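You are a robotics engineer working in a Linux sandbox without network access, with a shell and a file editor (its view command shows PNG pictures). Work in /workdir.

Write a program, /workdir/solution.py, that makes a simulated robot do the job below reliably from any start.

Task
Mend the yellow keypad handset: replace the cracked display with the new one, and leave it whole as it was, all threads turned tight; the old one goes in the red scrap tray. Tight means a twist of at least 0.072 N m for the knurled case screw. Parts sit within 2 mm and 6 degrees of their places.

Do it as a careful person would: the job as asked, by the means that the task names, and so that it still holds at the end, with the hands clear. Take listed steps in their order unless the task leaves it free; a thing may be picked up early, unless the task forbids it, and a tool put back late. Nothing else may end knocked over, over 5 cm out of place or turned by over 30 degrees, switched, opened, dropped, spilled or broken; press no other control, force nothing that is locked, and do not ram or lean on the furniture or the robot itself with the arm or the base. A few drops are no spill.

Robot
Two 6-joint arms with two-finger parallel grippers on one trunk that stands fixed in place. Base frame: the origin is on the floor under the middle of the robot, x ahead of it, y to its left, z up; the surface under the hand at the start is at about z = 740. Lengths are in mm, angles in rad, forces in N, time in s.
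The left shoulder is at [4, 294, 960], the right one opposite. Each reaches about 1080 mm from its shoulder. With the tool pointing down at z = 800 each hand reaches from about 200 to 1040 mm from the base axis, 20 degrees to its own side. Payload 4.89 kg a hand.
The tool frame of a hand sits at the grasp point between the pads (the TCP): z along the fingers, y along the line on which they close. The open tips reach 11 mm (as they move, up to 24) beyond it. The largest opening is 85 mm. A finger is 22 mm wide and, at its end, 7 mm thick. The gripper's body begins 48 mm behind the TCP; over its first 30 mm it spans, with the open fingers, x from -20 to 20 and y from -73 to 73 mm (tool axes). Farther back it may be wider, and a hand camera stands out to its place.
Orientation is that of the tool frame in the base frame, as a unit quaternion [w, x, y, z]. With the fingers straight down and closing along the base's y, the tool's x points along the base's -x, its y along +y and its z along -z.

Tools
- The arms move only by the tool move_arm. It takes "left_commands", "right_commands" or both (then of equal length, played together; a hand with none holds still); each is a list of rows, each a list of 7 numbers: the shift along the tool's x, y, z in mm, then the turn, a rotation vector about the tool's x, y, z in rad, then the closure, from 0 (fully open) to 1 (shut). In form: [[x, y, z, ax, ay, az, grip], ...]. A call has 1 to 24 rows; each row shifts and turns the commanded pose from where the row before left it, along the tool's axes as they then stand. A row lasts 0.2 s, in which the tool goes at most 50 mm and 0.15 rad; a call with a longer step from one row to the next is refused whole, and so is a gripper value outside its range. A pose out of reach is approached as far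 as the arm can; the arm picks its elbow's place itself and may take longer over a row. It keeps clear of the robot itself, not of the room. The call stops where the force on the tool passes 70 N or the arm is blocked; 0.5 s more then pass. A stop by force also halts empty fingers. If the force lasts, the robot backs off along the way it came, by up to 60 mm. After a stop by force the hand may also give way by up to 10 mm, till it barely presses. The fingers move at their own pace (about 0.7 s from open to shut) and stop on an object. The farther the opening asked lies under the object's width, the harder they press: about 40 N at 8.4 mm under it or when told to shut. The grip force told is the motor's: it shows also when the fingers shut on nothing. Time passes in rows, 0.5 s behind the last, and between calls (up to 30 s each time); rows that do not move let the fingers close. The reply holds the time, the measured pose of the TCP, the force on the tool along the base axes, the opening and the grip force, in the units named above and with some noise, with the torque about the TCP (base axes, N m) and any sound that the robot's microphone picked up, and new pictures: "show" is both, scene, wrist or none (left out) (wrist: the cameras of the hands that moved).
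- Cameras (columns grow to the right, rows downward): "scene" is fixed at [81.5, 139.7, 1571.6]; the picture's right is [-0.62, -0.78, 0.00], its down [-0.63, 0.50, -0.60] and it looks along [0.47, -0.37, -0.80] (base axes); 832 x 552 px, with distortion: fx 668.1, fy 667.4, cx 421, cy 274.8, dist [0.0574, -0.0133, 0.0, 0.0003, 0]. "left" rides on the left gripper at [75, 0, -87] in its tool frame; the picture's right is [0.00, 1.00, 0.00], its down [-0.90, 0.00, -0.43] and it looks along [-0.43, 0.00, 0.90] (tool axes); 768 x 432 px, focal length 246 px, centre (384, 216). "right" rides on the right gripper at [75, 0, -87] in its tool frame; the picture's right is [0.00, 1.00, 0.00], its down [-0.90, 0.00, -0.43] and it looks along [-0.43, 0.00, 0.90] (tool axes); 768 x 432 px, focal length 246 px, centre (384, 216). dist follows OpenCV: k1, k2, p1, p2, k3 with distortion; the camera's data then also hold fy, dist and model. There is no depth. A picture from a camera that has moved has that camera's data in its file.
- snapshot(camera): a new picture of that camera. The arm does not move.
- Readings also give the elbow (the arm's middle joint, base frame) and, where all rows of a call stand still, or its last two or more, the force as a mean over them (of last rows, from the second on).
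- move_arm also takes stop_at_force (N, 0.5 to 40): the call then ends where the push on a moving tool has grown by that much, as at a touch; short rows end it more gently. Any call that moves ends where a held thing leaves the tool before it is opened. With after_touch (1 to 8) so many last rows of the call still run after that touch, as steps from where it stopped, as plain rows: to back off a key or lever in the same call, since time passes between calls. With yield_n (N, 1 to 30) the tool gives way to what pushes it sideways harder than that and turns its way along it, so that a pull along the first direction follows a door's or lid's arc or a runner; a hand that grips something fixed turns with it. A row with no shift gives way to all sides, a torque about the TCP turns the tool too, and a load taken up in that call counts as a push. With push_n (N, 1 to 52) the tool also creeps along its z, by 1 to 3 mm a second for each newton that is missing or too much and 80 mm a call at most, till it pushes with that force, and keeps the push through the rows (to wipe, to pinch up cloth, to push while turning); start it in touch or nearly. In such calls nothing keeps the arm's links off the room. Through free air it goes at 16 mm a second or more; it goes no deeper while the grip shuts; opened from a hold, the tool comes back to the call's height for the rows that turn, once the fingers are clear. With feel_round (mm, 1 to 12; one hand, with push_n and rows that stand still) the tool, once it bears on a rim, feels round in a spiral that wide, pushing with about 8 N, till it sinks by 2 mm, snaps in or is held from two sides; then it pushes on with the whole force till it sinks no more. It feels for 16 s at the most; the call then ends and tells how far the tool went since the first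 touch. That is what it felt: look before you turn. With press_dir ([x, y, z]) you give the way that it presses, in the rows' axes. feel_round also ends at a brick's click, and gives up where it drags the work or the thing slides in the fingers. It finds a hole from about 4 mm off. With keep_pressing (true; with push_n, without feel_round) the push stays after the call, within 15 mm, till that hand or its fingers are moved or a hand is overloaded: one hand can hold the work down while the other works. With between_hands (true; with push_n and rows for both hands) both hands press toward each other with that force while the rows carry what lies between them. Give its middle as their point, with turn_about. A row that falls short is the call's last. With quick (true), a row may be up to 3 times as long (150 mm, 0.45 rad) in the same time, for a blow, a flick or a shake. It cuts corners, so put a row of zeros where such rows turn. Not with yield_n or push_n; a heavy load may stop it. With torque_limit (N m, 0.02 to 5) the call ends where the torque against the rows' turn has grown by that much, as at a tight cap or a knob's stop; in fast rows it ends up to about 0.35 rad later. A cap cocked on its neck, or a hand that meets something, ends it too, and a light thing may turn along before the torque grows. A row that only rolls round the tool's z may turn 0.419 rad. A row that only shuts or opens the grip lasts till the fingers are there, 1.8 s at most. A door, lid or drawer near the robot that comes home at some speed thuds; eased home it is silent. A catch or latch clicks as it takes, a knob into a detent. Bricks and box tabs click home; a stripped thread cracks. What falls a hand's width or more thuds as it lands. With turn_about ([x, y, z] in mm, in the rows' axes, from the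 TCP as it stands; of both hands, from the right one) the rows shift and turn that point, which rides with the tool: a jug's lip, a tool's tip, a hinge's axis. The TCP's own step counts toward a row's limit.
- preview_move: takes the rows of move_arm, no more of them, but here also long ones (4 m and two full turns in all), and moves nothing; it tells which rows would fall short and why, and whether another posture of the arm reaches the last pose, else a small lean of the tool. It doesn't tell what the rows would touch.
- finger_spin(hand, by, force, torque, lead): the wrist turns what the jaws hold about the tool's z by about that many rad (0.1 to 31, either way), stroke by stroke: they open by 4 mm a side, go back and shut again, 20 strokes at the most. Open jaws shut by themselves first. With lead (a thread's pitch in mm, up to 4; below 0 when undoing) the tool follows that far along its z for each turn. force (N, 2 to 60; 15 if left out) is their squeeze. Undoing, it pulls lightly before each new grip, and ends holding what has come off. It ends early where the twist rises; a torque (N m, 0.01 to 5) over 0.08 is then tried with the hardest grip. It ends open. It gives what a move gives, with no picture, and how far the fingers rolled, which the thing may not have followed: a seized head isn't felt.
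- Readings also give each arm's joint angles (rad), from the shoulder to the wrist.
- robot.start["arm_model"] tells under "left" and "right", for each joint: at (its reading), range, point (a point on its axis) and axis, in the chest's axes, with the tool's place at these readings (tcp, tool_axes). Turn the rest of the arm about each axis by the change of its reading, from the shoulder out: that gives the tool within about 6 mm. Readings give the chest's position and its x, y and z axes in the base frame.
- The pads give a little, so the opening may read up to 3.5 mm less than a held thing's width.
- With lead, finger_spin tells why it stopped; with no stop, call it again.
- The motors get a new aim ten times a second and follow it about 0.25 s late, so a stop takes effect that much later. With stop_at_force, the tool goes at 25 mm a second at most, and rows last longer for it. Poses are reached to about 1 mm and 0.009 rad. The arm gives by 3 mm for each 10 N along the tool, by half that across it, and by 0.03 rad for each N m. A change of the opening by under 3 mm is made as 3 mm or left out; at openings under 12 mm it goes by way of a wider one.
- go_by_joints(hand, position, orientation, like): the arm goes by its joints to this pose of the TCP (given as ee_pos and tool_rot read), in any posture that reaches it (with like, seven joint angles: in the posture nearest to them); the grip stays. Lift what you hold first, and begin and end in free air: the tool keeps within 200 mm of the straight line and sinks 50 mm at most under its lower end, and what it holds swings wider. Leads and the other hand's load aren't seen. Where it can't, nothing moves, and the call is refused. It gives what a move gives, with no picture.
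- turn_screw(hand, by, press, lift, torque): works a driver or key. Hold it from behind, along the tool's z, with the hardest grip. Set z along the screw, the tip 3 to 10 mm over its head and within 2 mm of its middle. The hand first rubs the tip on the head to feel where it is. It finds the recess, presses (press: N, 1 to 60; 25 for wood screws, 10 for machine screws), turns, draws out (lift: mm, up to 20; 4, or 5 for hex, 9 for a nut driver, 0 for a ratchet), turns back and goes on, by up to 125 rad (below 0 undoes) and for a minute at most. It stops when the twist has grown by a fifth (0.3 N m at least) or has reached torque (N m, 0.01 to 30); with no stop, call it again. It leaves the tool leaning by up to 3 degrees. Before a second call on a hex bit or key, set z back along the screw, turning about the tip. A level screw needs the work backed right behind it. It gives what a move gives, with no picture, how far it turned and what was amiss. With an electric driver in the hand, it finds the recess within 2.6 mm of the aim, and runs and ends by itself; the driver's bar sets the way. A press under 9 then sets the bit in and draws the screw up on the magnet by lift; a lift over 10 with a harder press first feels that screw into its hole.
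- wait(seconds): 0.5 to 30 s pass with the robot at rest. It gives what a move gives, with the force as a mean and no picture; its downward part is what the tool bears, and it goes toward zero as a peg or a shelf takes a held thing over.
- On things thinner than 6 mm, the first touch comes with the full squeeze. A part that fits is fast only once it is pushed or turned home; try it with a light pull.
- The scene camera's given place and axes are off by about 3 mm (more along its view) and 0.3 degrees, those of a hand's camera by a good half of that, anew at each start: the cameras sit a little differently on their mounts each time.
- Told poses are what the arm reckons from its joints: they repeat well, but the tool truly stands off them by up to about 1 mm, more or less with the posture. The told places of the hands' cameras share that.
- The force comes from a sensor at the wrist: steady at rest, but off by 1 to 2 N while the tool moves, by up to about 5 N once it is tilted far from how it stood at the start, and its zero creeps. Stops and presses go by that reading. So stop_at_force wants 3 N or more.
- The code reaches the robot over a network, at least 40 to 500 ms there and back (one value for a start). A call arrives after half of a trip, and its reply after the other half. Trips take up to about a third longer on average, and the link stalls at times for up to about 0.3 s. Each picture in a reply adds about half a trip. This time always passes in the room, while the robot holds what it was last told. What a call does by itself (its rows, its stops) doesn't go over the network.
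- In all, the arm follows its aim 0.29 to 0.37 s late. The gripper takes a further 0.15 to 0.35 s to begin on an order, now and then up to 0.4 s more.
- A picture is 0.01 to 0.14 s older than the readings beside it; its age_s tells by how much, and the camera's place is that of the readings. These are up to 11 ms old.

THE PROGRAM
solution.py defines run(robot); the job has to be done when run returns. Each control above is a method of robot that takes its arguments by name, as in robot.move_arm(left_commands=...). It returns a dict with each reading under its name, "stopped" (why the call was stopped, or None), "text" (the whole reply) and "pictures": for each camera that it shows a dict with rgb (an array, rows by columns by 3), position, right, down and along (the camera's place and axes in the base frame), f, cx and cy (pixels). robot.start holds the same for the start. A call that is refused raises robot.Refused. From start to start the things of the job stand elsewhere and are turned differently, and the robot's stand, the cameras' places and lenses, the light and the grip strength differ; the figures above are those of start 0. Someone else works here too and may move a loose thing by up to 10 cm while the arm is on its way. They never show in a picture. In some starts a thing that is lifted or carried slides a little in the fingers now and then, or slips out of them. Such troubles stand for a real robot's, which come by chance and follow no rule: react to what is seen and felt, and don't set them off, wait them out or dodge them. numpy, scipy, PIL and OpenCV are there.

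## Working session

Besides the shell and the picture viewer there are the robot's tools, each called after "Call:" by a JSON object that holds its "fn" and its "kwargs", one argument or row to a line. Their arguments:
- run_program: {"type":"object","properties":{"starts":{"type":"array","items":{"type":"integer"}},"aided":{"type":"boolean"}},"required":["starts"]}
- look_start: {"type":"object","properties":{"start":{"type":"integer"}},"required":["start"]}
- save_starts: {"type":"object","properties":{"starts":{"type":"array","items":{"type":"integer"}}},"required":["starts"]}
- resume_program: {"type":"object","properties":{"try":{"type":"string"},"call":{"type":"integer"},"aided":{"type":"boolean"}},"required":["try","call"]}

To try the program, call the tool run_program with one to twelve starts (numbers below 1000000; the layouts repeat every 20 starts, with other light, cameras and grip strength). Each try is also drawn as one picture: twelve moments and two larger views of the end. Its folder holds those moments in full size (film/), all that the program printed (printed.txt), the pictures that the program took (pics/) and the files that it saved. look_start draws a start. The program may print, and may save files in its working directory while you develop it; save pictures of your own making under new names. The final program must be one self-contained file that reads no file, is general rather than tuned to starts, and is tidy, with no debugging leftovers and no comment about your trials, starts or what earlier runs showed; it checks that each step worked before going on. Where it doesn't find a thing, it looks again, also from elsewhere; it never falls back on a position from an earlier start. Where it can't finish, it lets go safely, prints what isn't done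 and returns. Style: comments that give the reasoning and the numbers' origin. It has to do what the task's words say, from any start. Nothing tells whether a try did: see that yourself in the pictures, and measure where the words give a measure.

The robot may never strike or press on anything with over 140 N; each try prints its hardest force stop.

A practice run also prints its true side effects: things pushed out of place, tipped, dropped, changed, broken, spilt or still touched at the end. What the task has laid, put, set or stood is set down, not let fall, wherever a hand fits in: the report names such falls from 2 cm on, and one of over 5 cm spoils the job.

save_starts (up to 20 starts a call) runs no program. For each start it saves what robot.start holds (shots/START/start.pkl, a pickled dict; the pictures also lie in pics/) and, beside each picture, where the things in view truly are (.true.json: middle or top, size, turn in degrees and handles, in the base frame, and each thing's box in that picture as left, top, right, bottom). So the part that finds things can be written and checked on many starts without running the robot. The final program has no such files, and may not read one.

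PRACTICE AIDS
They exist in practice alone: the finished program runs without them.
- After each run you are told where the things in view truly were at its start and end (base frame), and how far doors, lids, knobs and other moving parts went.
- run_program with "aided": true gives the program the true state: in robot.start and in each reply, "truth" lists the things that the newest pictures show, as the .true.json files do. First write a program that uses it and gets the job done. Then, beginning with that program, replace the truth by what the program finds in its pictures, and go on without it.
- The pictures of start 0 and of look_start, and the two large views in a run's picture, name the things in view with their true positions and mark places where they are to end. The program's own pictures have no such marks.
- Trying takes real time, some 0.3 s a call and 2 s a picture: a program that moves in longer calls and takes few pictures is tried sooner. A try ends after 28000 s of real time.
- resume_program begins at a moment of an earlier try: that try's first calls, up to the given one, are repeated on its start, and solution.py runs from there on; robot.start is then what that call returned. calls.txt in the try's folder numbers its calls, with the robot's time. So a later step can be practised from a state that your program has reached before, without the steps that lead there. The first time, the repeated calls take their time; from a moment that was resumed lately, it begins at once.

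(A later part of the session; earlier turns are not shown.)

Call:
{"fn": "run_program", "kwargs": {
  "starts": [97,98,99,100,101,102,103,104,105,106,107,108],
  "aided": true
}}

```text
start 97: the program ran to its end; ended at 513 s after 228 calls; force stops 0; side effects: none; picture: runs/059_start97/film.png
truly, at the start (base frame, mm): new display middle [514.0, -108.0, 754.0], turned -78.0 degrees; display retainer middle [635.0, -210.0, 765.0], turned -90.0 degrees; keypad middle [607.0, -210.0, 771.0], turned -90.0 degrees; yellow front cover middle [635.0, -210.0, 768.0], turned -90.0 degrees; knurled case screw middle [574.0, -210.0, 774.0], turned -90.0 degrees; knurled case screw middle [696.0, -210.0, 774.0], turned -90.0 degrees; cracked display middle [655.0, -210.0, 764.0], turned -90.0 degrees; red scrap tray top [675.0, -390.0, 744.0], turned -90.0 degrees; screw block middle [535.0, -360.0, 746.0], turned -90.0 degrees; spares board middle [599.0, -29.0, 749.0], turned -78.0 degrees; module bracket middle [690.0, 159.0, 754.0], turned -90.0 degrees; zoom camera middle [570.0, 159.0, 754.0], turned -90.0 degrees; red scrap tray middle [675.0, -390.0, 751.0], turned -90.0 degrees; lens ring middle [625.0, 211.0, 754.0], turned -90.0 degrees; processor shield middle [515.0, 159.0, 754.0], turned -90.0 degrees; wide camera middle [570.0, 211.0, 754.0], turned -90.0 degrees
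truly, at the end (base frame, mm): new display middle [655.0, -210.0, 764.0], turned -90.0 degrees; display retainer middle [635.0, -210.0, 765.0], turned -90.0 degrees; keypad middle [608.0, -210.0, 771.0], turned -90.0 degrees; yellow front cover middle [636.0, -210.0, 768.0], turned -90.0 degrees; knurled case screw middle [574.0, -210.0, 774.0], turned -137.0 degrees; knurled case screw middle [696.0, -210.0, 774.0], turned -137.0 degrees; cracked display middle [675.0, -390.0, 746.0], turned -90.0 degrees; red scrap tray top [675.0, -390.0, 744.0], turned -90.0 degrees; handset body middle [635.0, -210.0, 762.0], turned -90.0 degrees; screw block middle [535.0, -360.0, 746.0], turned -90.0 degrees; spares board middle [599.0, -29.0, 749.0], turned -78.0 degrees; red scrap tray middle [675.0, -390.0, 751.0], turned -90.0 degrees; speaker module middle [515.0, 315.0, 755.0], turned -90.0 degrees; charging port module middle [515.0, 263.0, 755.0], turned -90.0 degrees; vibration motor middle [515.0, 211.0, 755.0], turned -90.0 degrees; repair leaflet middle [881.0, -259.0, 873.0], turned -90.0 degrees
done: find and measure the handset
done: find spares board, screw block and scrap tray
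done: take out the case screws
done: lift off cover and retainer
done: put the cracked display in the scrap tray
done: fit the new display
done: put back retainer, keypad and earpiece
done: put back the cover
lower screw: twist 0.098 N m after 32.2 rad
lower screw: head -0.0 mm against before
upper screw: twist 0.112 N m after 32.5 rad
upper screw: head +0.1 mm against before
lower screw: twist 0.112 N m after 1.0 rad
done: turn the case screws tight

start 98: the program ran to its end; ended at 524 s after 232 calls; force stops 0; side effects: none; picture: runs/059_start98/film.png
truly, at the start (base frame, mm): new display middle [525.0, -96.0, 754.0], turned -81.0 degrees; display retainer middle [635.0, -210.0, 765.0], turned -90.0 degrees; keypad middle [607.0, -210.0, 771.0], turned -90.0 degrees; yellow front cover middle [635.0, -210.0, 768.0], turned -90.0 degrees; knurled case screw middle [574.0, -210.0, 774.0], turned -90.0 degrees; knurled case screw middle [696.0, -210.0, 774.0], turned -90.0 degrees; cracked display middle [655.0, -210.0, 764.0], turned -90.0 degrees; red scrap tray top [675.0, -390.0, 744.0], turned -90.0 degrees; screw block middle [535.0, -360.0, 746.0], turned -90.0 degrees; spares board middle [614.0, -21.0, 749.0], turned -81.0 degrees; red scrap tray middle [675.0, -390.0, 751.0], turned -90.0 degrees; module bracket middle [690.0, 159.0, 754.0], turned -90.0 degrees; zoom camera middle [570.0, 159.0, 754.0], turned -90.0 degrees; handset body middle [635.0, -210.0, 762.0], turned -90.0 degrees; processor shield middle [515.0, 159.0, 754.0], turned -90.0 degrees; lens ring middle [625.0, 211.0, 754.0], turned -90.0 degrees
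truly, at the end (base frame, mm): new display middle [655.0, -210.0, 764.0], turned -90.0 degrees; display retainer middle [635.0, -210.0, 765.0], turned -90.0 degrees; keypad middle [607.0, -210.0, 771.0], turned -90.0 degrees; yellow front cover middle [635.0, -210.0, 768.0], turned -90.0 degrees; knurled case screw middle [574.0, -210.0, 774.0], turned -144.0 degrees; knurled case screw middle [696.0, -210.0, 774.0], turned -136.0 degrees; cracked display middle [675.0, -390.0, 746.0], turned -90.0 degrees; red scrap tray top [675.0, -390.0, 744.0], turned -90.0 degrees; handset body middle [635.0, -210.0, 762.0], turned -90.0 degrees; screw block middle [535.0, -360.0, 746.0], turned -90.0 degrees; spares board middle [614.0, -21.0, 749.0], turned -81.0 degrees; red scrap tray middle [675.0, -390.0, 751.0], turned -90.0 degrees; speaker module middle [515.0, 315.0, 755.0], turned -90.0 degrees; charging port module middle [515.0, 263.0, 755.0], turned -90.0 degrees; vibration motor middle [515.0, 211.0, 755.0], turned -90.0 degrees; radio shield middle [570.0, 315.0, 754.0], turned -90.0 degrees
done: find and measure the handset
done: find spares board, screw block and scrap tray
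done: take out the case screws
done: lift off cover and retainer
done: put the cracked display in the scrap tray
done: fit the new display
done: put back retainer, keypad and earpiece
done: put back the cover
lower screw: twist 0.094 N m after 32.2 rad
lower screw: head +0.2 mm against before
upper screw: twist 0.107 N m after 32.2 rad
upper screw: head -0.1 mm against before
lower screw: twist 0.098 N m after 1.4 rad
done: turn the case screws tight

start 99: the program ran to its end; ended at 543 s after 225 calls; force stops 0; side effects: none; picture: runs/059_start99/film.png
truly, at the start (base frame, mm): new display middle [551.0, -115.0, 754.0], turned -92.0 degrees; display retainer middle [685.0, -260.0, 765.0], turned -90.0 degrees; keypad middle [657.0, -260.0, 771.0], turned -90.0 degrees; yellow front cover middle [685.0, -260.0, 768.0], turned -90.0 degrees; knurled case screw middle [624.0, -260.0, 774.0], turned -90.0 degrees; knurled case screw middle [746.0, -260.0, 774.0], turned -90.0 degrees; cracked display middle [705.0, -260.0, 764.0], turned -90.0 degrees; red scrap tray top [725.0, -440.0, 744.0], turned -90.0 degrees; processor shield middle [565.0, 109.0, 754.0], turned -90.0 degrees; zoom camera middle [620.0, 109.0, 754.0], turned -90.0 degrees; spares board middle [653.0, -58.0, 749.0], turned -92.0 degrees; vibration motor middle [565.0, 161.0, 755.0], turned -90.0 degrees; wide camera middle [620.0, 161.0, 754.0], turned -90.0 degrees; lens ring middle [675.0, 161.0, 754.0], turned -90.0 degrees; charging port module middle [565.0, 213.0, 755.0], turned -90.0 degrees; module bracket middle [740.0, 109.0, 754.0], turned -90.0 degrees
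truly, at the end (base frame, mm): new display middle [705.0, -260.0, 764.0], turned -90.0 degrees; display retainer middle [685.0, -260.0, 765.0], turned -90.0 degrees; keypad middle [657.0, -260.0, 771.0], turned -90.0 degrees; yellow front cover middle [686.0, -260.0, 768.0], turned -90.0 degrees; knurled case screw middle [624.0, -260.0, 774.0], turned -127.0 degrees; knurled case screw middle [746.0, -260.0, 774.0], turned -128.0 degrees; cracked display middle [725.0, -440.0, 746.0], turned -90.0 degrees; red scrap tray top [725.0, -440.0, 744.0], turned -90.0 degrees; handset body middle [685.0, -260.0, 762.0], turned -90.0 degrees; screw block middle [586.0, -410.0, 746.0], turned -91.0 degrees; red scrap tray middle [725.0, -440.0, 751.0], turned -90.0 degrees; spares board middle [653.0, -58.0, 749.0], turned -92.0 degrees; speaker module middle [565.0, 265.0, 755.0], turned -90.0 degrees; repair leaflet middle [938.0, -221.0, 873.0], turned -93.0 degrees; charging port module middle [565.0, 213.0, 755.0], turned -90.0 degrees; radio shield middle [620.0, 265.0, 754.0], turned -90.0 degrees
done: find and measure the handset
done: find spares board, screw block and scrap tray
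done: take out the case screws
done: lift off cover and retainer
done: put the cracked display in the scrap tray
done: fit the new display
done: put back retainer, keypad and earpiece
done: put back the cover
lower screw: twist 0.098 N m after 32.2 rad
lower screw: head -0.2 mm against before
upper screw: twist 0.106 N m after 32.5 rad
upper screw: head +0.3 mm against before
lower screw: twist 0.102 N m after 1.0 rad
done: turn the case screws tight

start 100: the program ran to its end; ended at 618 s after 228 calls; force stops 0; side effects: none; picture: runs/059_start100/film.png
truly, at the start (base frame, mm): new display middle [428.0, -62.0, 754.0], turned -87.0 degrees; display retainer middle [535.0, -210.0, 765.0], turned -90.0 degrees; keypad middle [507.0, -210.0, 771.0], turned -90.0 degrees; yellow front cover middle [535.0, -210.0, 768.0], turned -90.0 degrees; knurled case screw middle [474.0, -210.0, 774.0], turned -90.0 degrees; knurled case screw middle [596.0, -210.0, 774.0], turned -90.0 degrees; cracked display middle [555.0, -210.0, 764.0], turned -90.0 degrees; red scrap tray top [575.0, -390.0, 744.0], turned -90.0 degrees; spares board middle [524.0, 3.0, 749.0], turned -87.0 degrees; screw block middle [435.0, -360.0, 746.0], turned -90.0 degrees; handset body middle [535.0, -210.0, 762.0], turned -90.0 degrees; module bracket middle [590.0, 159.0, 754.0], turned -90.0 degrees; zoom camera middle [470.0, 159.0, 754.0], turned -90.0 degrees; red scrap tray middle [575.0, -390.0, 751.0], turned -90.0 degrees; repair leaflet middle [797.0, -198.0, 873.0], turned -90.0 degrees; processor shield middle [415.0, 159.0, 754.0], turned -90.0 degrees
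truly, at the end (base frame, mm): new display middle [555.0, -210.0, 764.0], turned -90.0 degrees; display retainer middle [535.0, -210.0, 765.0], turned -90.0 degrees; keypad middle [507.0, -210.0, 771.0], turned -90.0 degrees; yellow front cover middle [535.0, -210.0, 768.0], turned -90.0 degrees; knurled case screw middle [474.0, -210.0, 774.0], turned -145.0 degrees; knurled case screw middle [596.0, -210.0, 774.0], turned -136.0 degrees; cracked display middle [575.0, -389.0, 746.0], turned -90.0 degrees; red scrap tray top [575.0, -390.0, 744.0], turned -90.0 degrees; handset body middle [535.0, -210.0, 762.0], turned -90.0 degrees; screw block middle [435.0, -360.0, 746.0], turned -90.0 degrees; red scrap tray middle [575.0, -390.0, 751.0], turned -90.0 degrees; spares board middle [524.0, 3.0, 749.0], turned -87.0 degrees; radio shield middle [470.0, 315.0, 754.0], turned -90.0 degrees; speaker module middle [415.0, 315.0, 755.0], turned -90.0 degrees; sim holder middle [470.0, 263.0, 754.0], turned -90.0 degrees; charging port module middle [415.0, 263.0, 755.0], turned -90.0 degrees
done: find and measure the handset
done: find spares board, screw block and scrap tray
done: take out the case screws
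done: lift off cover and retainer
done: put the cracked display in the scrap tray
done: fit the new display
done: put back retainer, keypad and earpiece
done: put back the cover
lower screw: twist 0.103 N m after 32.2 rad
lower screw: head -0.0 mm against before
upper screw: twist 0.102 N m after 32.2 rad
upper screw: head +0.1 mm against before
lower screw: twist 0.093 N m after 1.4 rad
done: turn the case screws tight

start 101: the program ran to its end; ended at 495 s after 231 calls; force stops 0; side effects: none; picture: runs/059_start101/film.png
truly, at the start (base frame, mm): new display middle [600.0, -132.0, 754.0], turned -94.0 degrees; display retainer middle [735.0, -260.0, 765.0], turned -90.0 degrees; keypad middle [707.0, -260.0, 771.0], turned -90.0 degrees; yellow front cover middle [735.0, -260.0, 768.0], turned -90.0 degrees; knurled case screw middle [674.0, -260.0, 774.0], turned -90.0 degrees; knurled case screw middle [796.0, -260.0, 774.0], turned -90.0 degrees; cracked display middle [755.0, -260.0, 764.0], turned -90.0 degrees; red scrap tray top [775.0, -440.0, 744.0], turned -90.0 degrees; processor shield middle [615.0, 109.0, 754.0], turned -90.0 degrees; zoom camera middle [670.0, 109.0, 754.0], turned -90.0 degrees; vibration motor middle [615.0, 161.0, 755.0], turned -90.0 degrees; wide camera middle [670.0, 161.0, 754.0], turned -90.0 degrees; lens ring middle [725.0, 161.0, 754.0], turned -90.0 degrees; charging port module middle [615.0, 213.0, 755.0], turned -90.0 degrees; sim holder middle [670.0, 213.0, 754.0], turned -90.0 degrees; module parts board middle [710.0, 187.0, 748.0], turned -90.0 degrees
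truly, at the end (base frame, mm): new display middle [755.0, -260.0, 764.0], turned -90.0 degrees; display retainer middle [735.0, -260.0, 765.0], turned -90.0 degrees; keypad middle [707.0, -260.0, 771.0], turned -90.0 degrees; yellow front cover middle [735.0, -260.0, 768.0], turned -90.0 degrees; knurled case screw middle [674.0, -260.0, 774.0], turned -127.0 degrees; knurled case screw middle [796.0, -260.0, 774.0], turned -127.0 degrees; cracked display middle [775.0, -440.0, 746.0], turned -90.0 degrees; red scrap tray top [775.0, -440.0, 744.0], turned -90.0 degrees; handset body middle [735.0, -260.0, 762.0], turned -90.0 degrees; screw block middle [635.0, -410.0, 746.0], turned -90.0 degrees; spares board middle [704.0, -79.0, 749.0], turned -94.0 degrees; red scrap tray middle [775.0, -440.0, 751.0], turned -90.0 degrees; repair leaflet middle [972.0, -263.0, 873.0], turned -91.0 degrees; speaker module middle [615.0, 265.0, 755.0], turned -90.0 degrees; charging port module middle [615.0, 213.0, 755.0], turned -90.0 degrees; vibration motor middle [615.0, 161.0, 755.0], turned -90.0 degrees
done: find and measure the handset
done: find spares board, screw block and scrap tray
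done: take out the case screws
done: lift off cover and retainer
done: put the cracked display in the scrap tray
done: fit the new display
done: put back retainer, keypad and earpiece
done: put back the cover
lower screw: twist 0.113 N m after 32.5 rad
lower screw: head -0.0 mm against before
upper screw: twist 0.094 N m after 33.6 rad
upper screw: head +0.2 mm against before
lower screw: twist 0.107 N m after 1.4 rad
done: turn the case screws tight

start 102: the program ran to its end; ended at 603 s after 275 calls; force stops 0; side effects: none; picture: runs/059_start102/film.png
truly, at the start (base frame, mm): new display middle [560.0, -123.0, 754.0], turned -88.0 degrees; display retainer middle [685.0, -260.0, 765.0], turned -90.0 degrees; keypad middle [657.0, -260.0, 771.0], turned -90.0 degrees; yellow front cover middle [685.0, -260.0, 768.0], turned -90.0 degrees; knurled case screw middle [624.0, -260.0, 774.0], turned -90.0 degrees; knurled case screw middle [746.0, -260.0, 774.0], turned -90.0 degrees; cracked display middle [705.0, -260.0, 764.0], turned -90.0 degrees; red scrap tray top [725.0, -440.0, 744.0], turned -90.0 degrees; processor shield middle [565.0, 109.0, 754.0], turned -90.0 degrees; zoom camera middle [620.0, 109.0, 754.0], turned -90.0 degrees; spares board middle [658.0, -59.0, 749.0], turned -88.0 degrees; vibration motor middle [565.0, 161.0, 755.0], turned -90.0 degrees; wide camera middle [620.0, 161.0, 754.0], turned -90.0 degrees; lens ring middle [675.0, 161.0, 754.0], turned -90.0 degrees; module bracket middle [740.0, 109.0, 754.0], turned -90.0 degrees; charging port module middle [565.0, 213.0, 755.0], turned -90.0 degrees
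truly, at the end (base frame, mm): new display middle [705.0, -260.0, 764.0], turned -90.0 degrees; display retainer middle [685.0, -260.0, 765.0], turned -90.0 degrees; keypad middle [657.0, -260.0, 771.0], turned -90.0 degrees; yellow front cover middle [685.0, -260.0, 768.0], turned -90.0 degrees; knurled case screw middle [624.0, -260.0, 774.0], turned -156.0 degrees; knurled case screw middle [746.0, -260.0, 774.0], turned -134.0 degrees; cracked display middle [724.0, -440.0, 746.0], turned -90.0 degrees; red scrap tray top [725.0, -440.0, 744.0], turned -90.0 degrees; handset body middle [685.0, -260.0, 762.0], turned -90.0 degrees; screw block middle [585.0, -410.0, 746.0], turned -90.0 degrees; red scrap tray middle [725.0, -440.0, 751.0], turned -90.0 degrees; spares board middle [658.0, -59.0, 749.0], turned -88.0 degrees; speaker module middle [565.0, 265.0, 755.0], turned -90.0 degrees; repair leaflet middle [939.0, -292.0, 873.0], turned -87.0 degrees; charging port module middle [565.0, 213.0, 755.0], turned -90.0 degrees; radio shield middle [620.0, 265.0, 754.0], turned -90.0 degrees
done: find and measure the handset
done: find spares board, screw block and scrap tray
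done: take out the case screws
done: lift off cover and retainer
done: put the cracked display in the scrap tray
done: fit the new display
retainer: stopped in row 12 (right hand): the held thing left the tool; the commanded pose is now the measured one
done: put back retainer, keypad and earpiece
done: put back the cover
lower screw: twist 0.126 N m after 32.2 rad
lower screw: head +0.1 mm against before
upper screw: twist 0.129 N m after 32.2 rad
upper screw: head +0.2 mm against before
lower screw: twist 0.100 N m after 1.0 rad
done: turn the case screws tight

start 103: the program ran to its end; ended at 538 s after 226 calls; force stops 0; side effects: none; picture: runs/059_start103/film.png
truly, at the start (base frame, mm): new display middle [506.0, -93.0, 754.0], turned -80.0 degrees; display retainer middle [635.0, -210.0, 765.0], turned -90.0 degrees; keypad middle [607.0, -210.0, 771.0], turned -90.0 degrees; yellow front cover middle [635.0, -210.0, 768.0], turned -90.0 degrees; knurled case screw middle [574.0, -210.0, 774.0], turned -90.0 degrees; knurled case screw middle [696.0, -210.0, 774.0], turned -90.0 degrees; cracked display middle [655.0, -210.0, 764.0], turned -90.0 degrees; red scrap tray top [675.0, -390.0, 744.0], turned -90.0 degrees; spares board middle [593.0, -16.0, 749.0], turned -80.0 degrees; module bracket middle [690.0, 159.0, 754.0], turned -90.0 degrees; screw block middle [535.0, -360.0, 746.0], turned -90.0 degrees; zoom camera middle [570.0, 159.0, 754.0], turned -90.0 degrees; lens ring middle [625.0, 211.0, 754.0], turned -90.0 degrees; processor shield middle [515.0, 159.0, 754.0], turned -90.0 degrees; wide camera middle [570.0, 211.0, 754.0], turned -90.0 degrees; camera bezel middle [690.0, 237.0, 754.0], turned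 -90.0 degrees
truly, at the end (base frame, mm): new display middle [655.0, -210.0, 764.0], turned -90.0 degrees; display retainer middle [635.0, -210.0, 765.0], turned -91.0 degrees; keypad middle [607.0, -210.0, 771.0], turned -91.0 degrees; yellow front cover middle [635.0, -210.0, 768.0], turned -90.0 degrees; knurled case screw middle [574.0, -210.0, 774.0], turned -151.0 degrees; knurled case screw middle [696.0, -210.0, 774.0], turned -135.0 degrees; cracked display middle [675.0, -390.0, 746.0], turned -90.0 degrees; red scrap tray top [675.0, -390.0, 744.0], turned -90.0 degrees; handset body middle [635.0, -210.0, 762.0], turned -90.0 degrees; screw block middle [535.0, -360.0, 746.0], turned -90.0 degrees; spares board middle [593.0, -16.0, 749.0], turned -80.0 degrees; red scrap tray middle [675.0, -390.0, 751.0], turned -90.0 degrees; speaker module middle [515.0, 315.0, 755.0], turned -90.0 degrees; charging port module middle [515.0, 263.0, 755.0], turned -90.0 degrees; vibration motor middle [515.0, 211.0, 755.0], turned -90.0 degrees; repair leaflet middle [888.0, -171.0, 873.0], turned -93.0 degrees
done: find and measure the handset
done: find spares board, screw block and scrap tray
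done: take out the case screws
done: lift off cover and retainer
done: put the cracked display in the scrap tray
done: fit the new display
done: put back retainer, keypad and earpiece
done: put back the cover
lower screw: twist 0.119 N m after 32.2 rad
lower screw: head +0.2 mm against before
upper screw: twist 0.108 N m after 32.2 rad
upper screw: head +0.2 mm against before
lower screw: twist 0.095 N m after 1.4 rad
done: turn the case screws tight

start 104: the program ran to its end; ended at 717 s after 323 calls; force stops 0; side effects: none; picture: runs/059_start104/film.png
truly, at the start (base frame, mm): new display middle [496.0, -48.0, 754.0], turned -97.0 degrees; display retainer middle [635.0, -210.0, 765.0], turned -90.0 degrees; keypad middle [607.0, -210.0, 771.0], turned -90.0 degrees; yellow front cover middle [635.0, -210.0, 768.0], turned -90.0 degrees; knurled case screw middle [574.0, -210.0, 774.0], turned -90.0 degrees; knurled case screw middle [696.0, -210.0, 774.0], turned -90.0 degrees; cracked display middle [655.0, -210.0, 764.0], turned -90.0 degrees; red scrap tray top [675.0, -390.0, 744.0], turned -90.0 degrees; screw block middle [535.0, -360.0, 746.0], turned -90.0 degrees; spares board middle [603.0, -1.0, 749.0], turned -97.0 degrees; zoom camera middle [570.0, 159.0, 754.0], turned -90.0 degrees; processor shield middle [515.0, 159.0, 754.0], turned -90.0 degrees; module bracket middle [690.0, 159.0, 754.0], turned -90.0 degrees; wide camera middle [570.0, 211.0, 754.0], turned -90.0 degrees; vibration motor middle [515.0, 211.0, 755.0], turned -90.0 degrees; lens ring middle [625.0, 211.0, 754.0], turned -90.0 degrees
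truly, at the end (base frame, mm): new display middle [655.0, -210.0, 764.0], turned -90.0 degrees; display retainer middle [635.0, -210.0, 765.0], turned -90.0 degrees; keypad middle [607.0, -210.0, 771.0], turned -90.0 degrees; yellow front cover middle [635.0, -210.0, 768.0], turned -90.0 degrees; knurled case screw middle [574.0, -210.0, 774.0], turned -163.0 degrees; knurled case screw middle [696.0, -210.0, 774.0], turned -132.0 degrees; cracked display middle [676.0, -390.0, 746.0], turned -90.0 degrees; red scrap tray top [675.0, -390.0, 744.0], turned -90.0 degrees; handset body middle [635.0, -210.0, 762.0], turned -90.0 degrees; screw block middle [535.0, -360.0, 746.0], turned -90.0 degrees; red scrap tray middle [675.0, -390.0, 751.0], turned -90.0 degrees; spares board middle [603.0, -1.0, 749.0], turned -97.0 degrees; speaker module middle [515.0, 315.0, 755.0], turned -90.0 degrees; charging port module middle [515.0, 263.0, 755.0], turned -90.0 degrees; vibration motor middle [515.0, 211.0, 755.0], turned -90.0 degrees; repair leaflet middle [884.0, -159.0, 873.0], turned -87.0 degrees
done: find and measure the handset
done: find spares board, screw block and scrap tray
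done: take out the case screws
done: lift off cover and retainer
done: put the cracked display in the scrap tray
done: fit the new display
done: put back retainer, keypad and earpiece
done: put back the cover
lower screw: it does not stand in its hole
lower screw: twist 0.102 N m after 32.5 rad
lower screw: head -0.0 mm against before
upper screw: twist 0.119 N m after 32.2 rad
upper screw: head -0.1 mm against before
lower screw: twist 0.100 N m after 1.4 rad
done: turn the case screws tight

start 105: the program ran to its end; ended at 499 s after 234 calls; force stops 0; side effects: none; picture: runs/059_start105/film.png
truly, at the start (base frame, mm): new display middle [484.0, -98.0, 754.0], turned -90.0 degrees; display retainer middle [635.0, -210.0, 765.0], turned -90.0 degrees; keypad middle [607.0, -210.0, 771.0], turned -90.0 degrees; yellow front cover middle [635.0, -210.0, 768.0], turned -90.0 degrees; knurled case screw middle [574.0, -210.0, 774.0], turned -90.0 degrees; knurled case screw middle [696.0, -210.0, 774.0], turned -90.0 degrees; cracked display middle [655.0, -210.0, 764.0], turned -90.0 degrees; red scrap tray top [675.0, -390.0, 744.0], turned -90.0 degrees; spares board middle [584.0, -38.0, 749.0], turned -90.0 degrees; screw block middle [535.0, -360.0, 746.0], turned -90.0 degrees; zoom camera middle [570.0, 159.0, 754.0], turned -90.0 degrees; processor shield middle [515.0, 159.0, 754.0], turned -90.0 degrees; handset body middle [635.0, -210.0, 762.0], turned -90.0 degrees; module bracket middle [690.0, 159.0, 754.0], turned -90.0 degrees; red scrap tray middle [675.0, -390.0, 751.0], turned -90.0 degrees; wide camera middle [570.0, 211.0, 754.0], turned -90.0 degrees
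truly, at the end (base frame, mm): new display middle [655.0, -210.0, 764.0], turned -90.0 degrees; display retainer middle [635.0, -210.0, 765.0], turned -90.0 degrees; keypad middle [607.0, -210.0, 771.0], turned -90.0 degrees; yellow front cover middle [635.0, -210.0, 768.0], turned -91.0 degrees; knurled case screw middle [574.0, -210.0, 774.0], turned -141.0 degrees; knurled case screw middle [696.0, -210.0, 774.0], turned -171.0 degrees; cracked display middle [675.0, -390.0, 746.0], turned -90.0 degrees; red scrap tray top [675.0, -390.0, 744.0], turned -90.0 degrees; handset body middle [635.0, -210.0, 762.0], turned -90.0 degrees; screw block middle [535.0, -360.0, 746.0], turned -90.0 degrees; spares board middle [584.0, -38.0, 749.0], turned -90.0 degrees; red scrap tray middle [675.0, -390.0, 751.0], turned -90.0 degrees; speaker module middle [515.0, 315.0, 755.0], turned -90.0 degrees; charging port module middle [515.0, 263.0, 755.0], turned -90.0 degrees; vibration motor middle [515.0, 211.0, 755.0], turned -90.0 degrees; radio shield middle [570.0, 315.0, 754.0], turned -90.0 degrees
done: find and measure the handset
done: find spares board, screw block and scrap tray
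done: take out the case screws
done: lift off cover and retainer
done: put the cracked display in the scrap tray
done: fit the new display
done: put back retainer, keypad and earpiece
done: put back the cover
lower screw: twist 0.109 N m after 32.5 rad
lower screw: head -0.1 mm against before
upper screw: twist 0.094 N m after 32.2 rad
upper screw: head -0.0 mm against before
lower screw: twist 0.123 N m after 1.4 rad
done: turn the case screws tight

start 106: the program ran to its end; ended at 532 s after 225 calls; force stops 0; side effects: none; picture: runs/059_start106/film.png
truly, at the start (base frame, mm): new display middle [491.0, -154.0, 754.0], turned -95.0 degrees; display retainer middle [635.0, -310.0, 765.0], turned -90.0 degrees; keypad middle [607.0, -310.0, 771.0], turned -90.0 degrees; yellow front cover middle [635.0, -310.0, 768.0], turned -90.0 degrees; knurled case screw middle [574.0, -310.0, 774.0], turned -90.0 degrees; knurled case screw middle [696.0, -310.0, 774.0], turned -90.0 degrees; cracked display middle [655.0, -310.0, 764.0], turned -90.0 degrees; red scrap tray top [675.0, -490.0, 744.0], turned -90.0 degrees; zoom camera middle [570.0, 59.0, 754.0], turned -90.0 degrees; processor shield middle [515.0, 59.0, 754.0], turned -90.0 degrees; wide camera middle [570.0, 111.0, 754.0], turned -90.0 degrees; vibration motor middle [515.0, 111.0, 755.0], turned -90.0 degrees; lens ring middle [625.0, 111.0, 754.0], turned -90.0 degrees; module bracket middle [690.0, 59.0, 754.0], turned -90.0 degrees; spares board middle [596.0, -102.0, 749.0], turned -95.0 degrees; sim holder middle [570.0, 163.0, 754.0], turned -90.0 degrees
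truly, at the end (base frame, mm): new display middle [655.0, -310.0, 764.0], turned -90.0 degrees; display retainer middle [635.0, -310.0, 765.0], turned -90.0 degrees; keypad middle [607.0, -310.0, 771.0], turned -90.0 degrees; yellow front cover middle [634.0, -310.0, 768.0], turned -91.0 degrees; knurled case screw middle [574.0, -310.0, 774.0], turned -126.0 degrees; knurled case screw middle [696.0, -310.0, 774.0], turned -128.0 degrees; cracked display middle [674.0, -490.0, 746.0], turned -90.0 degrees; red scrap tray top [675.0, -490.0, 744.0], turned -90.0 degrees; handset body middle [635.0, -310.0, 762.0], turned -90.0 degrees; screw block middle [535.0, -460.0, 746.0], turned -90.0 degrees; red scrap tray middle [675.0, -490.0, 751.0], turned -90.0 degrees; spares board middle [596.0, -102.0, 749.0], turned -95.0 degrees; repair leaflet middle [865.0, -270.0, 873.0], turned -91.0 degrees; speaker module middle [515.0, 215.0, 755.0], turned -90.0 degrees; radio shield middle [570.0, 215.0, 754.0], turned -90.0 degrees; charging port module middle [515.0, 163.0, 755.0], turned -90.0 degrees
done: find and measure the handset
done: find spares board, screw block and scrap tray
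done: take out the case screws
done: lift off cover and retainer
done: put the cracked display in the scrap tray
done: fit the new display
done: put back retainer, keypad and earpiece
done: put back the cover
lower screw: twist 0.122 N m after 32.2 rad
lower screw: head +0.1 mm against before
upper screw: twist 0.104 N m after 32.2 rad
upper screw: head -0.3 mm against before
lower screw: twist 0.100 N m after 1.0 rad
done: turn the case screws tight

start 107: the program ran to its end; ended at 514 s after 228 calls; force stops 0; side effects: none; picture: runs/059_start107/film.png
truly, at the start (base frame, mm): new display middle [613.0, -115.0, 754.0], turned -85.0 degrees; display retainer middle [735.0, -260.0, 765.0], turned -90.0 degrees; keypad middle [707.0, -260.0, 771.0], turned -90.0 degrees; yellow front cover middle [735.0, -260.0, 768.0], turned -90.0 degrees; knurled case screw middle [674.0, -260.0, 774.0], turned -90.0 degrees; knurled case screw middle [796.0, -260.0, 774.0], turned -90.0 degrees; cracked display middle [755.0, -260.0, 764.0], turned -90.0 degrees; red scrap tray top [775.0, -440.0, 744.0], turned -90.0 degrees; processor shield middle [615.0, 109.0, 754.0], turned -90.0 degrees; zoom camera middle [670.0, 109.0, 754.0], turned -90.0 degrees; vibration motor middle [615.0, 161.0, 755.0], turned -90.0 degrees; spares board middle [708.0, -47.0, 749.0], turned -85.0 degrees; wide camera middle [670.0, 161.0, 754.0], turned -90.0 degrees; charging port module middle [615.0, 213.0, 755.0], turned -90.0 degrees; lens ring middle [725.0, 161.0, 754.0], turned -90.0 degrees; sim holder middle [670.0, 213.0, 754.0], turned -90.0 degrees
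truly, at the end (base frame, mm): new display middle [755.0, -260.0, 764.0], turned -90.0 degrees; display retainer middle [735.0, -260.0, 765.0], turned -90.0 degrees; keypad middle [707.0, -260.0, 771.0], turned -90.0 degrees; yellow front cover middle [736.0, -260.0, 768.0], turned -91.0 degrees; knurled case screw middle [674.0, -260.0, 774.0], turned -129.0 degrees; knurled case screw middle [796.0, -260.0, 774.0], turned -123.0 degrees; cracked display middle [775.0, -440.0, 746.0], turned -90.0 degrees; red scrap tray top [775.0, -440.0, 744.0], turned -90.0 degrees; handset body middle [735.0, -260.0, 762.0], turned -90.0 degrees; screw block middle [635.0, -410.0, 746.0], turned -90.0 degrees; red scrap tray middle [775.0, -440.0, 751.0], turned -90.0 degrees; spares board middle [708.0, -47.0, 749.0], turned -85.0 degrees; repair leaflet middle [982.0, -279.0, 873.0], turned -92.0 degrees; speaker module middle [615.0, 265.0, 755.0], turned -90.0 degrees; charging port module middle [615.0, 213.0, 755.0], turned -90.0 degrees; vibration motor middle [615.0, 161.0, 755.0], turned -90.0 degrees
done: find and measure the handset
done: find spares board, screw block and scrap tray
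done: take out the case screws
done: lift off cover and retainer
done: put the cracked display in the scrap tray
done: fit the new display
done: put back retainer, keypad and earpiece
done: put back the cover
lower screw: twist 0.095 N m after 32.5 rad
lower screw: head -0.1 mm against before
upper screw: twist 0.098 N m after 32.2 rad
upper screw: head -0.0 mm against before
lower screw: twist 0.120 N m after 1.4 rad
done: turn the case screws tight

start 108: the program ran to its end; ended at 495 s after 230 calls; force stops 0; side effects: none; picture: runs/059_start108/film.png
truly, at the start (base frame, mm): new display middle [537.0, -51.0, 754.0], turned -90.0 degrees; display retainer middle [685.0, -210.0, 765.0], turned -90.0 degrees; keypad middle [657.0, -210.0, 771.0], turned -90.0 degrees; yellow front cover middle [685.0, -210.0, 768.0], turned -90.0 degrees; knurled case screw middle [624.0, -210.0, 774.0], turned -90.0 degrees; knurled case screw middle [746.0, -210.0, 774.0], turned -90.0 degrees; cracked display middle [705.0, -210.0, 764.0], turned -90.0 degrees; red scrap tray top [725.0, -390.0, 744.0], turned -90.0 degrees; spares board middle [636.0, 9.0, 749.0], turned -90.0 degrees; processor shield middle [565.0, 159.0, 754.0], turned -90.0 degrees; zoom camera middle [620.0, 159.0, 754.0], turned -90.0 degrees; screw block middle [585.0, -360.0, 746.0], turned -90.0 degrees; vibration motor middle [565.0, 211.0, 755.0], turned -90.0 degrees; wide camera middle [620.0, 211.0, 754.0], turned -90.0 degrees; module bracket middle [740.0, 159.0, 754.0], turned -90.0 degrees; lens ring middle [675.0, 211.0, 754.0], turned -90.0 degrees
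truly, at the end (base frame, mm): new display middle [705.0, -210.0, 764.0], turned -90.0 degrees; display retainer middle [685.0, -210.0, 765.0], turned -90.0 degrees; keypad middle [657.0, -210.0, 771.0], turned -90.0 degrees; yellow front cover middle [685.0, -210.0, 768.0], turned -90.0 degrees; knurled case screw middle [624.0, -210.0, 774.0], turned -146.0 degrees; knurled case screw middle [746.0, -210.0, 774.0], turned -130.0 degrees; cracked display middle [725.0, -390.0, 746.0], turned -90.0 degrees; red scrap tray top [725.0, -390.0, 744.0], turned -90.0 degrees; handset body middle [685.0, -210.0, 762.0], turned -90.0 degrees; screw block middle [585.0, -360.0, 746.0], turned -90.0 degrees; red scrap tray middle [725.0, -390.0, 751.0], turned -90.0 degrees; spares board middle [636.0, 9.0, 749.0], turned -90.0 degrees; repair leaflet middle [914.0, -231.0, 873.0], turned -86.0 degrees; speaker module middle [565.0, 315.0, 755.0], turned -90.0 degrees; charging port module middle [565.0, 263.0, 755.0], turned -90.0 degrees; vibration motor middle [565.0, 211.0, 755.0], turned -90.0 degrees
done: find and measure the handset
done: find spares board, screw block and scrap tray
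done: take out the case screws
done: lift off cover and retainer
done: put the cracked display in the scrap tray
done: fit the new display
done: put back retainer, keypad and earpiece
done: put back the cover
lower screw: twist 0.093 N m after 33.6 rad
lower screw: head +0.0 mm against before
upper screw: twist 0.102 N m after 32.2 rad
upper screw: head -0.1 mm against before
lower screw: twist 0.107 N m after 1.4 rad
done: turn the case screws tight
```

```bash
cd /workdir && grep -n "does not stand in its hole" -B25 -A25 runs/059_start104/debug.txt | cut -c1-220
```

```text
304-      truth: new display 655,-210,764 y0 t0; lay retainer 635,-210,765 y0 t0; keypad 607,-210,771 y0 t0;  front cover 635,-210,768 y0 t0; d case screw 535,-380,753 y52 t0; d case screw 535,-340,753 y53 t0; cked displ
305-      fit SCREW_EDGES ['LEVEL'] [535.10 -380.08 751.85 | -0 -0 -3] q=1.00 d=[0.45 0.28 -0.01 | -0 -0 0]
306-#149 t=334.5 take_screw<fasten<fasten_screws n=5 [535.30 -380.30 785.80 | -2 2 -1574] F=[0.0, 0.3, 0.1] Tz=0.02 w=21.7 ff=0.0 q7=1.372 
307-#150 t=336.0 lower<take_screw<fasten<fasten_screws n=3 [535.30 -380.10 777.70 | -2 2 -1574] F=[0.5, 0.4, 0.4] Tz=0.02 w=21.7 ff=0.0 q7=1.372 
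308-#151 t=339.7 take_screw<fasten<fasten_screws n=7 [535.10 -380.10 777.70 | -2 2 -2] F=[-0.1, 0.0, 0.3] Tz=0.02 w=13.6 ff=32.4 q7=-0.199 
309-#152 t=344.3 bring<insert<fasten n=19 [574.10 -209.60 812.80 | 2 4 -1568] F=[-0.5, -0.1, 0.1] Tz=0.0 w=13.6 ff=32.7 q7=1.71 
310-#153 PIC look<bring<insert<fasten<fasten_screws
311-      truth: new display 655,-210,764 y0 t0; lay retainer 635,-210,765 y0 t0; keypad 607,-210,771 y0 t0; iece capsule 682,-210,769 y0 t0;  front cover 635,-210,768 y0 t0; d case screw 574,-209,788 y-38 t0; d case scr
312-      fit SCREW_EDGES ['UPRIGHT'] [574.15 -209.54 786.95 | 2 4 -1568] q=0.92 d=[0.05 0.09 -0.00 | -0 0 0]
313-      fit COVER_EDGES ['LEVEL'] [634.90 -209.83 761.81 | 0 0 -2] q=0.99 d=[-0.13 0.00 -0.06 | 0 0 0]
314-   insert [  0.05   0.09 -25.85]
315-#154 t=346.0 settle<insert<fasten n=3 [574.50 -209.70 808.00 | 2 4 -1571] F=[-0.1, 0.2, 0.4] Tz=0.01 w=13.6 ff=32.9 q7=1.712 
316-#155 t=347.5 settle<insert<fasten n=3 [573.80 -210.00 808.60 | -2 -2 -1574] F=[0.0, -0.1, 0.7] Tz=0.0 w=13.6 ff=32.5 q7=1.717 
317-#156 t=348.9 settle<insert<fasten n=3 [573.80 -210.00 808.40 | -2 -0 -1571] F=[0.4, -0.1, 0.4] Tz=0.0 w=13.6 ff=33.0 q7=1.716 
318-#157 t=350.4 settle<insert<fasten n=3 [573.80 -210.00 808.20 | -2 -2 -1574] F=[0.5, 0.1, 0.2] Tz=0.0 w=13.6 ff=33.0 q7=1.717 
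319-#158 t=351.8 settle<insert<fasten n=3 [573.80 -210.00 808.10 | -2 -2 -1571] F=[-0.1, 0.1, -0.1] Tz=0.01 w=13.6 ff=32.6 q7=1.716 
320-#159 t=353.3 settle<insert<fasten n=3 [573.60 -209.10 808.40 | -2 -2 -1574] F=[-0.7, 0.1, -0.2] Tz=0.0 w=13.6 ff=32.1 q7=1.719 
321-#160 t=354.7 settle<insert<fasten n=3 [573.60 -209.20 808.60 | 4 7 -1574] F=[-0.1, 0.0, 0.1] Tz=0.02 w=13.6 ff=32.7 q7=1.716 
322-#161 t=356.2 settle<insert<fasten n=3 [573.80 -210.10 808.60 | -2 -2 -1574] F=[-0.2, 0.0, -0.1] Tz=0.01 w=13.6 ff=32.9 q7=1.717 
323-#162 t=357.6 settle<insert<fasten n=3 [573.90 -210.10 808.30 | -2 -2 -1571] F=[-0.1, 0.5, 0.2] Tz=0.02 w=13.6 ff=32.7 q7=1.716 
324-#163 t=359.9 visit<stands<fasten n=5 [573.80 -210.00 811.30 | -2 -2 -1571] F=[-0.6, 0.3, -0.3] Tz=0.0 w=22.0 ff=0.0 q7=1.716 
325-#164 PIC look<look<visit<stands<fasten
326-      fit COVER_EDGES ['LEVEL'] [634.70 -210.03 761.80 | 0 -0 -1] q=0.98 d=[-0.20 -0.20 -0.06 | 0 -0 0]
327-      fit HEAD_EDGES ['UPRIGHT'] [572.99 -208.88 776.16 | -0 -0 -1] q=0.16 d=[-0.71 1.07 -0.00 | -0 -0 0]
328-   stands [-0.71  1.07  2.8 ] 0.15625
329:>>> lower screw: it does not stand in its hole
330-#165 t=361.6 rescue<fasten<fasten_screws n=3 [573.80 -210.00 811.30 | -2 -2 -1571] F=[-0.35, 0.1, 0.2] Tz=-0.01 w=22.0 ff=0.0 q7=1.716 
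331-#166 t=366.5 inspect<_insp<seek n=14 [573.80 -209.30 811.90 | 4 2 1576] F=[-0.2, 0.4, 0.1] Tz=0.0 w=85.0 ff=0.0 q7=-1.431 
332-#167 PIC look<inspect<_insp<seek<rescue
333-#168 t=369.6 inspect<_insp<seek n=10 [573.80 -209.30 812.10 | 7 0 -1576] F=[-0.3, 0.4, 0.4] Tz=0.01 w=85.0 ff=0.1 q7=1.719 
334-#169 PIC look<inspect<_insp<seek<rescue
335-#170 t=371.9 inspect<_insp<seek n=6 [573.90 -210.50 812.10 | 2 -4 -2] F=[0.0, 0.2, 0.4] Tz=0.01 w=85.0 ff=0.0 q7=0.143 
336-#171 PIC look<inspect<_insp<seek<rescue
337-   inspect lower screw [ 512.83 -119.8   746.82    0.46   -3.11    0.  ] tilt 3.1415924055850444 0.7909305894505608
338-#172 t=377.6 inspect<_insp<seek n=11 [513.00 -119.50 812.00 | -4 -2 1574] F=[0.5, -0.2, -0.4] Tz=0.01 w=85.0 ff=0.0 q7=-1.236 
339-#173 PIC look<inspect<_insp<seek<rescue
340-#174 t=380.7 inspect<_insp<seek n=10 [513.10 -119.70 812.00 | -2 -2 -1574] F=[-0.2, -0.4, 0.0] Tz=0.01 w=85.0 ff=0.1 q7=1.911 
341-#175 PIC look<inspect<_insp<seek<rescue
342-#176 t=383.0 inspect<_insp<seek n=6 [513.10 -119.70 812.10 | 0 -2 -2] F=[-0.3, -0.6, 0.2] Tz=0.01 w=85.0 ff=0.1 q7=0.339 
343-#177 PIC look<inspect<_insp<seek<rescue
344-   inspect lower screw [ 512.8  -120.23  747.49   -0.05   -3.14   -0.  ] tilt 3.1415921748936135 0.8812297526774304
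345-#178 t=386.8 take_up<rescue<fasten<fasten_screws n=1 [512.40 -120.10 831.60 | 0 -4 -2] F=[0.2, 0.3, 0.2] Tz=-0.01 w=85.0 ff=0.1 q7=0.339 
346-   options 30
347-#179 PREVIEW 'every row is in reach'
348-   take_up [ 508.59 -120.1   766.97   -0.01   -0.45   -0.03] 14 [ -4.68  -0.   -19.37  -0.    -2.69   0.  ]
349-#180 t=390.0 grasp<take_up<rescue<fasten n=8 [508.40 -120.40 791.90 | -8 -448 -30] F=[1.6, -0.5, -0.5] Tz=0.04 w=24.5 ff=0.1 q7=0.415 
350-#181 t=392.8 lower<land<grasp<take_up n=10 [508.20 -120.30 767.00 | -8 -448 -30] F=[1.5, -0.9, 0.6] Tz=0.06 w=24.5 ff=0.1 q7=0.415 
351-#182 t=394.3 grasp<take_up<rescue<fasten n=1 [508.20 -120.30 767.00 | -8 -448 -30] F=[1.23, -0.84, 0.59] Tz=0.06 w=13.6 ff=23.7 q7=0.415 
352-#183 t=396.3 rescue<fasten<fasten_screws n=6 [508.40 -120.50 772.80 | -8 -448 -30] F=[1.14, -0.93, -0.18] Tz=0.06 w=13.6 ff=24.3 q7=0.415 
353-#184 t=400.2 stand_up<rescue<fasten<fasten_screws n=15 [552.70 5.70 815.30 | -0 2 -1702] F=[-0.2, -0.5, 0.1] Tz=0.01 w=13.6 ff=23.5 q7=2.206 
354-#185 t=402.9 dab<stand_up<rescue<fasten n=9 [550.30 -16.70 774.80 | 738 650 -1584] F=[-3.6, -2.3, 1.7] Tz=-0.36 w=13.6 ff=24.2 q7=2.033 
```

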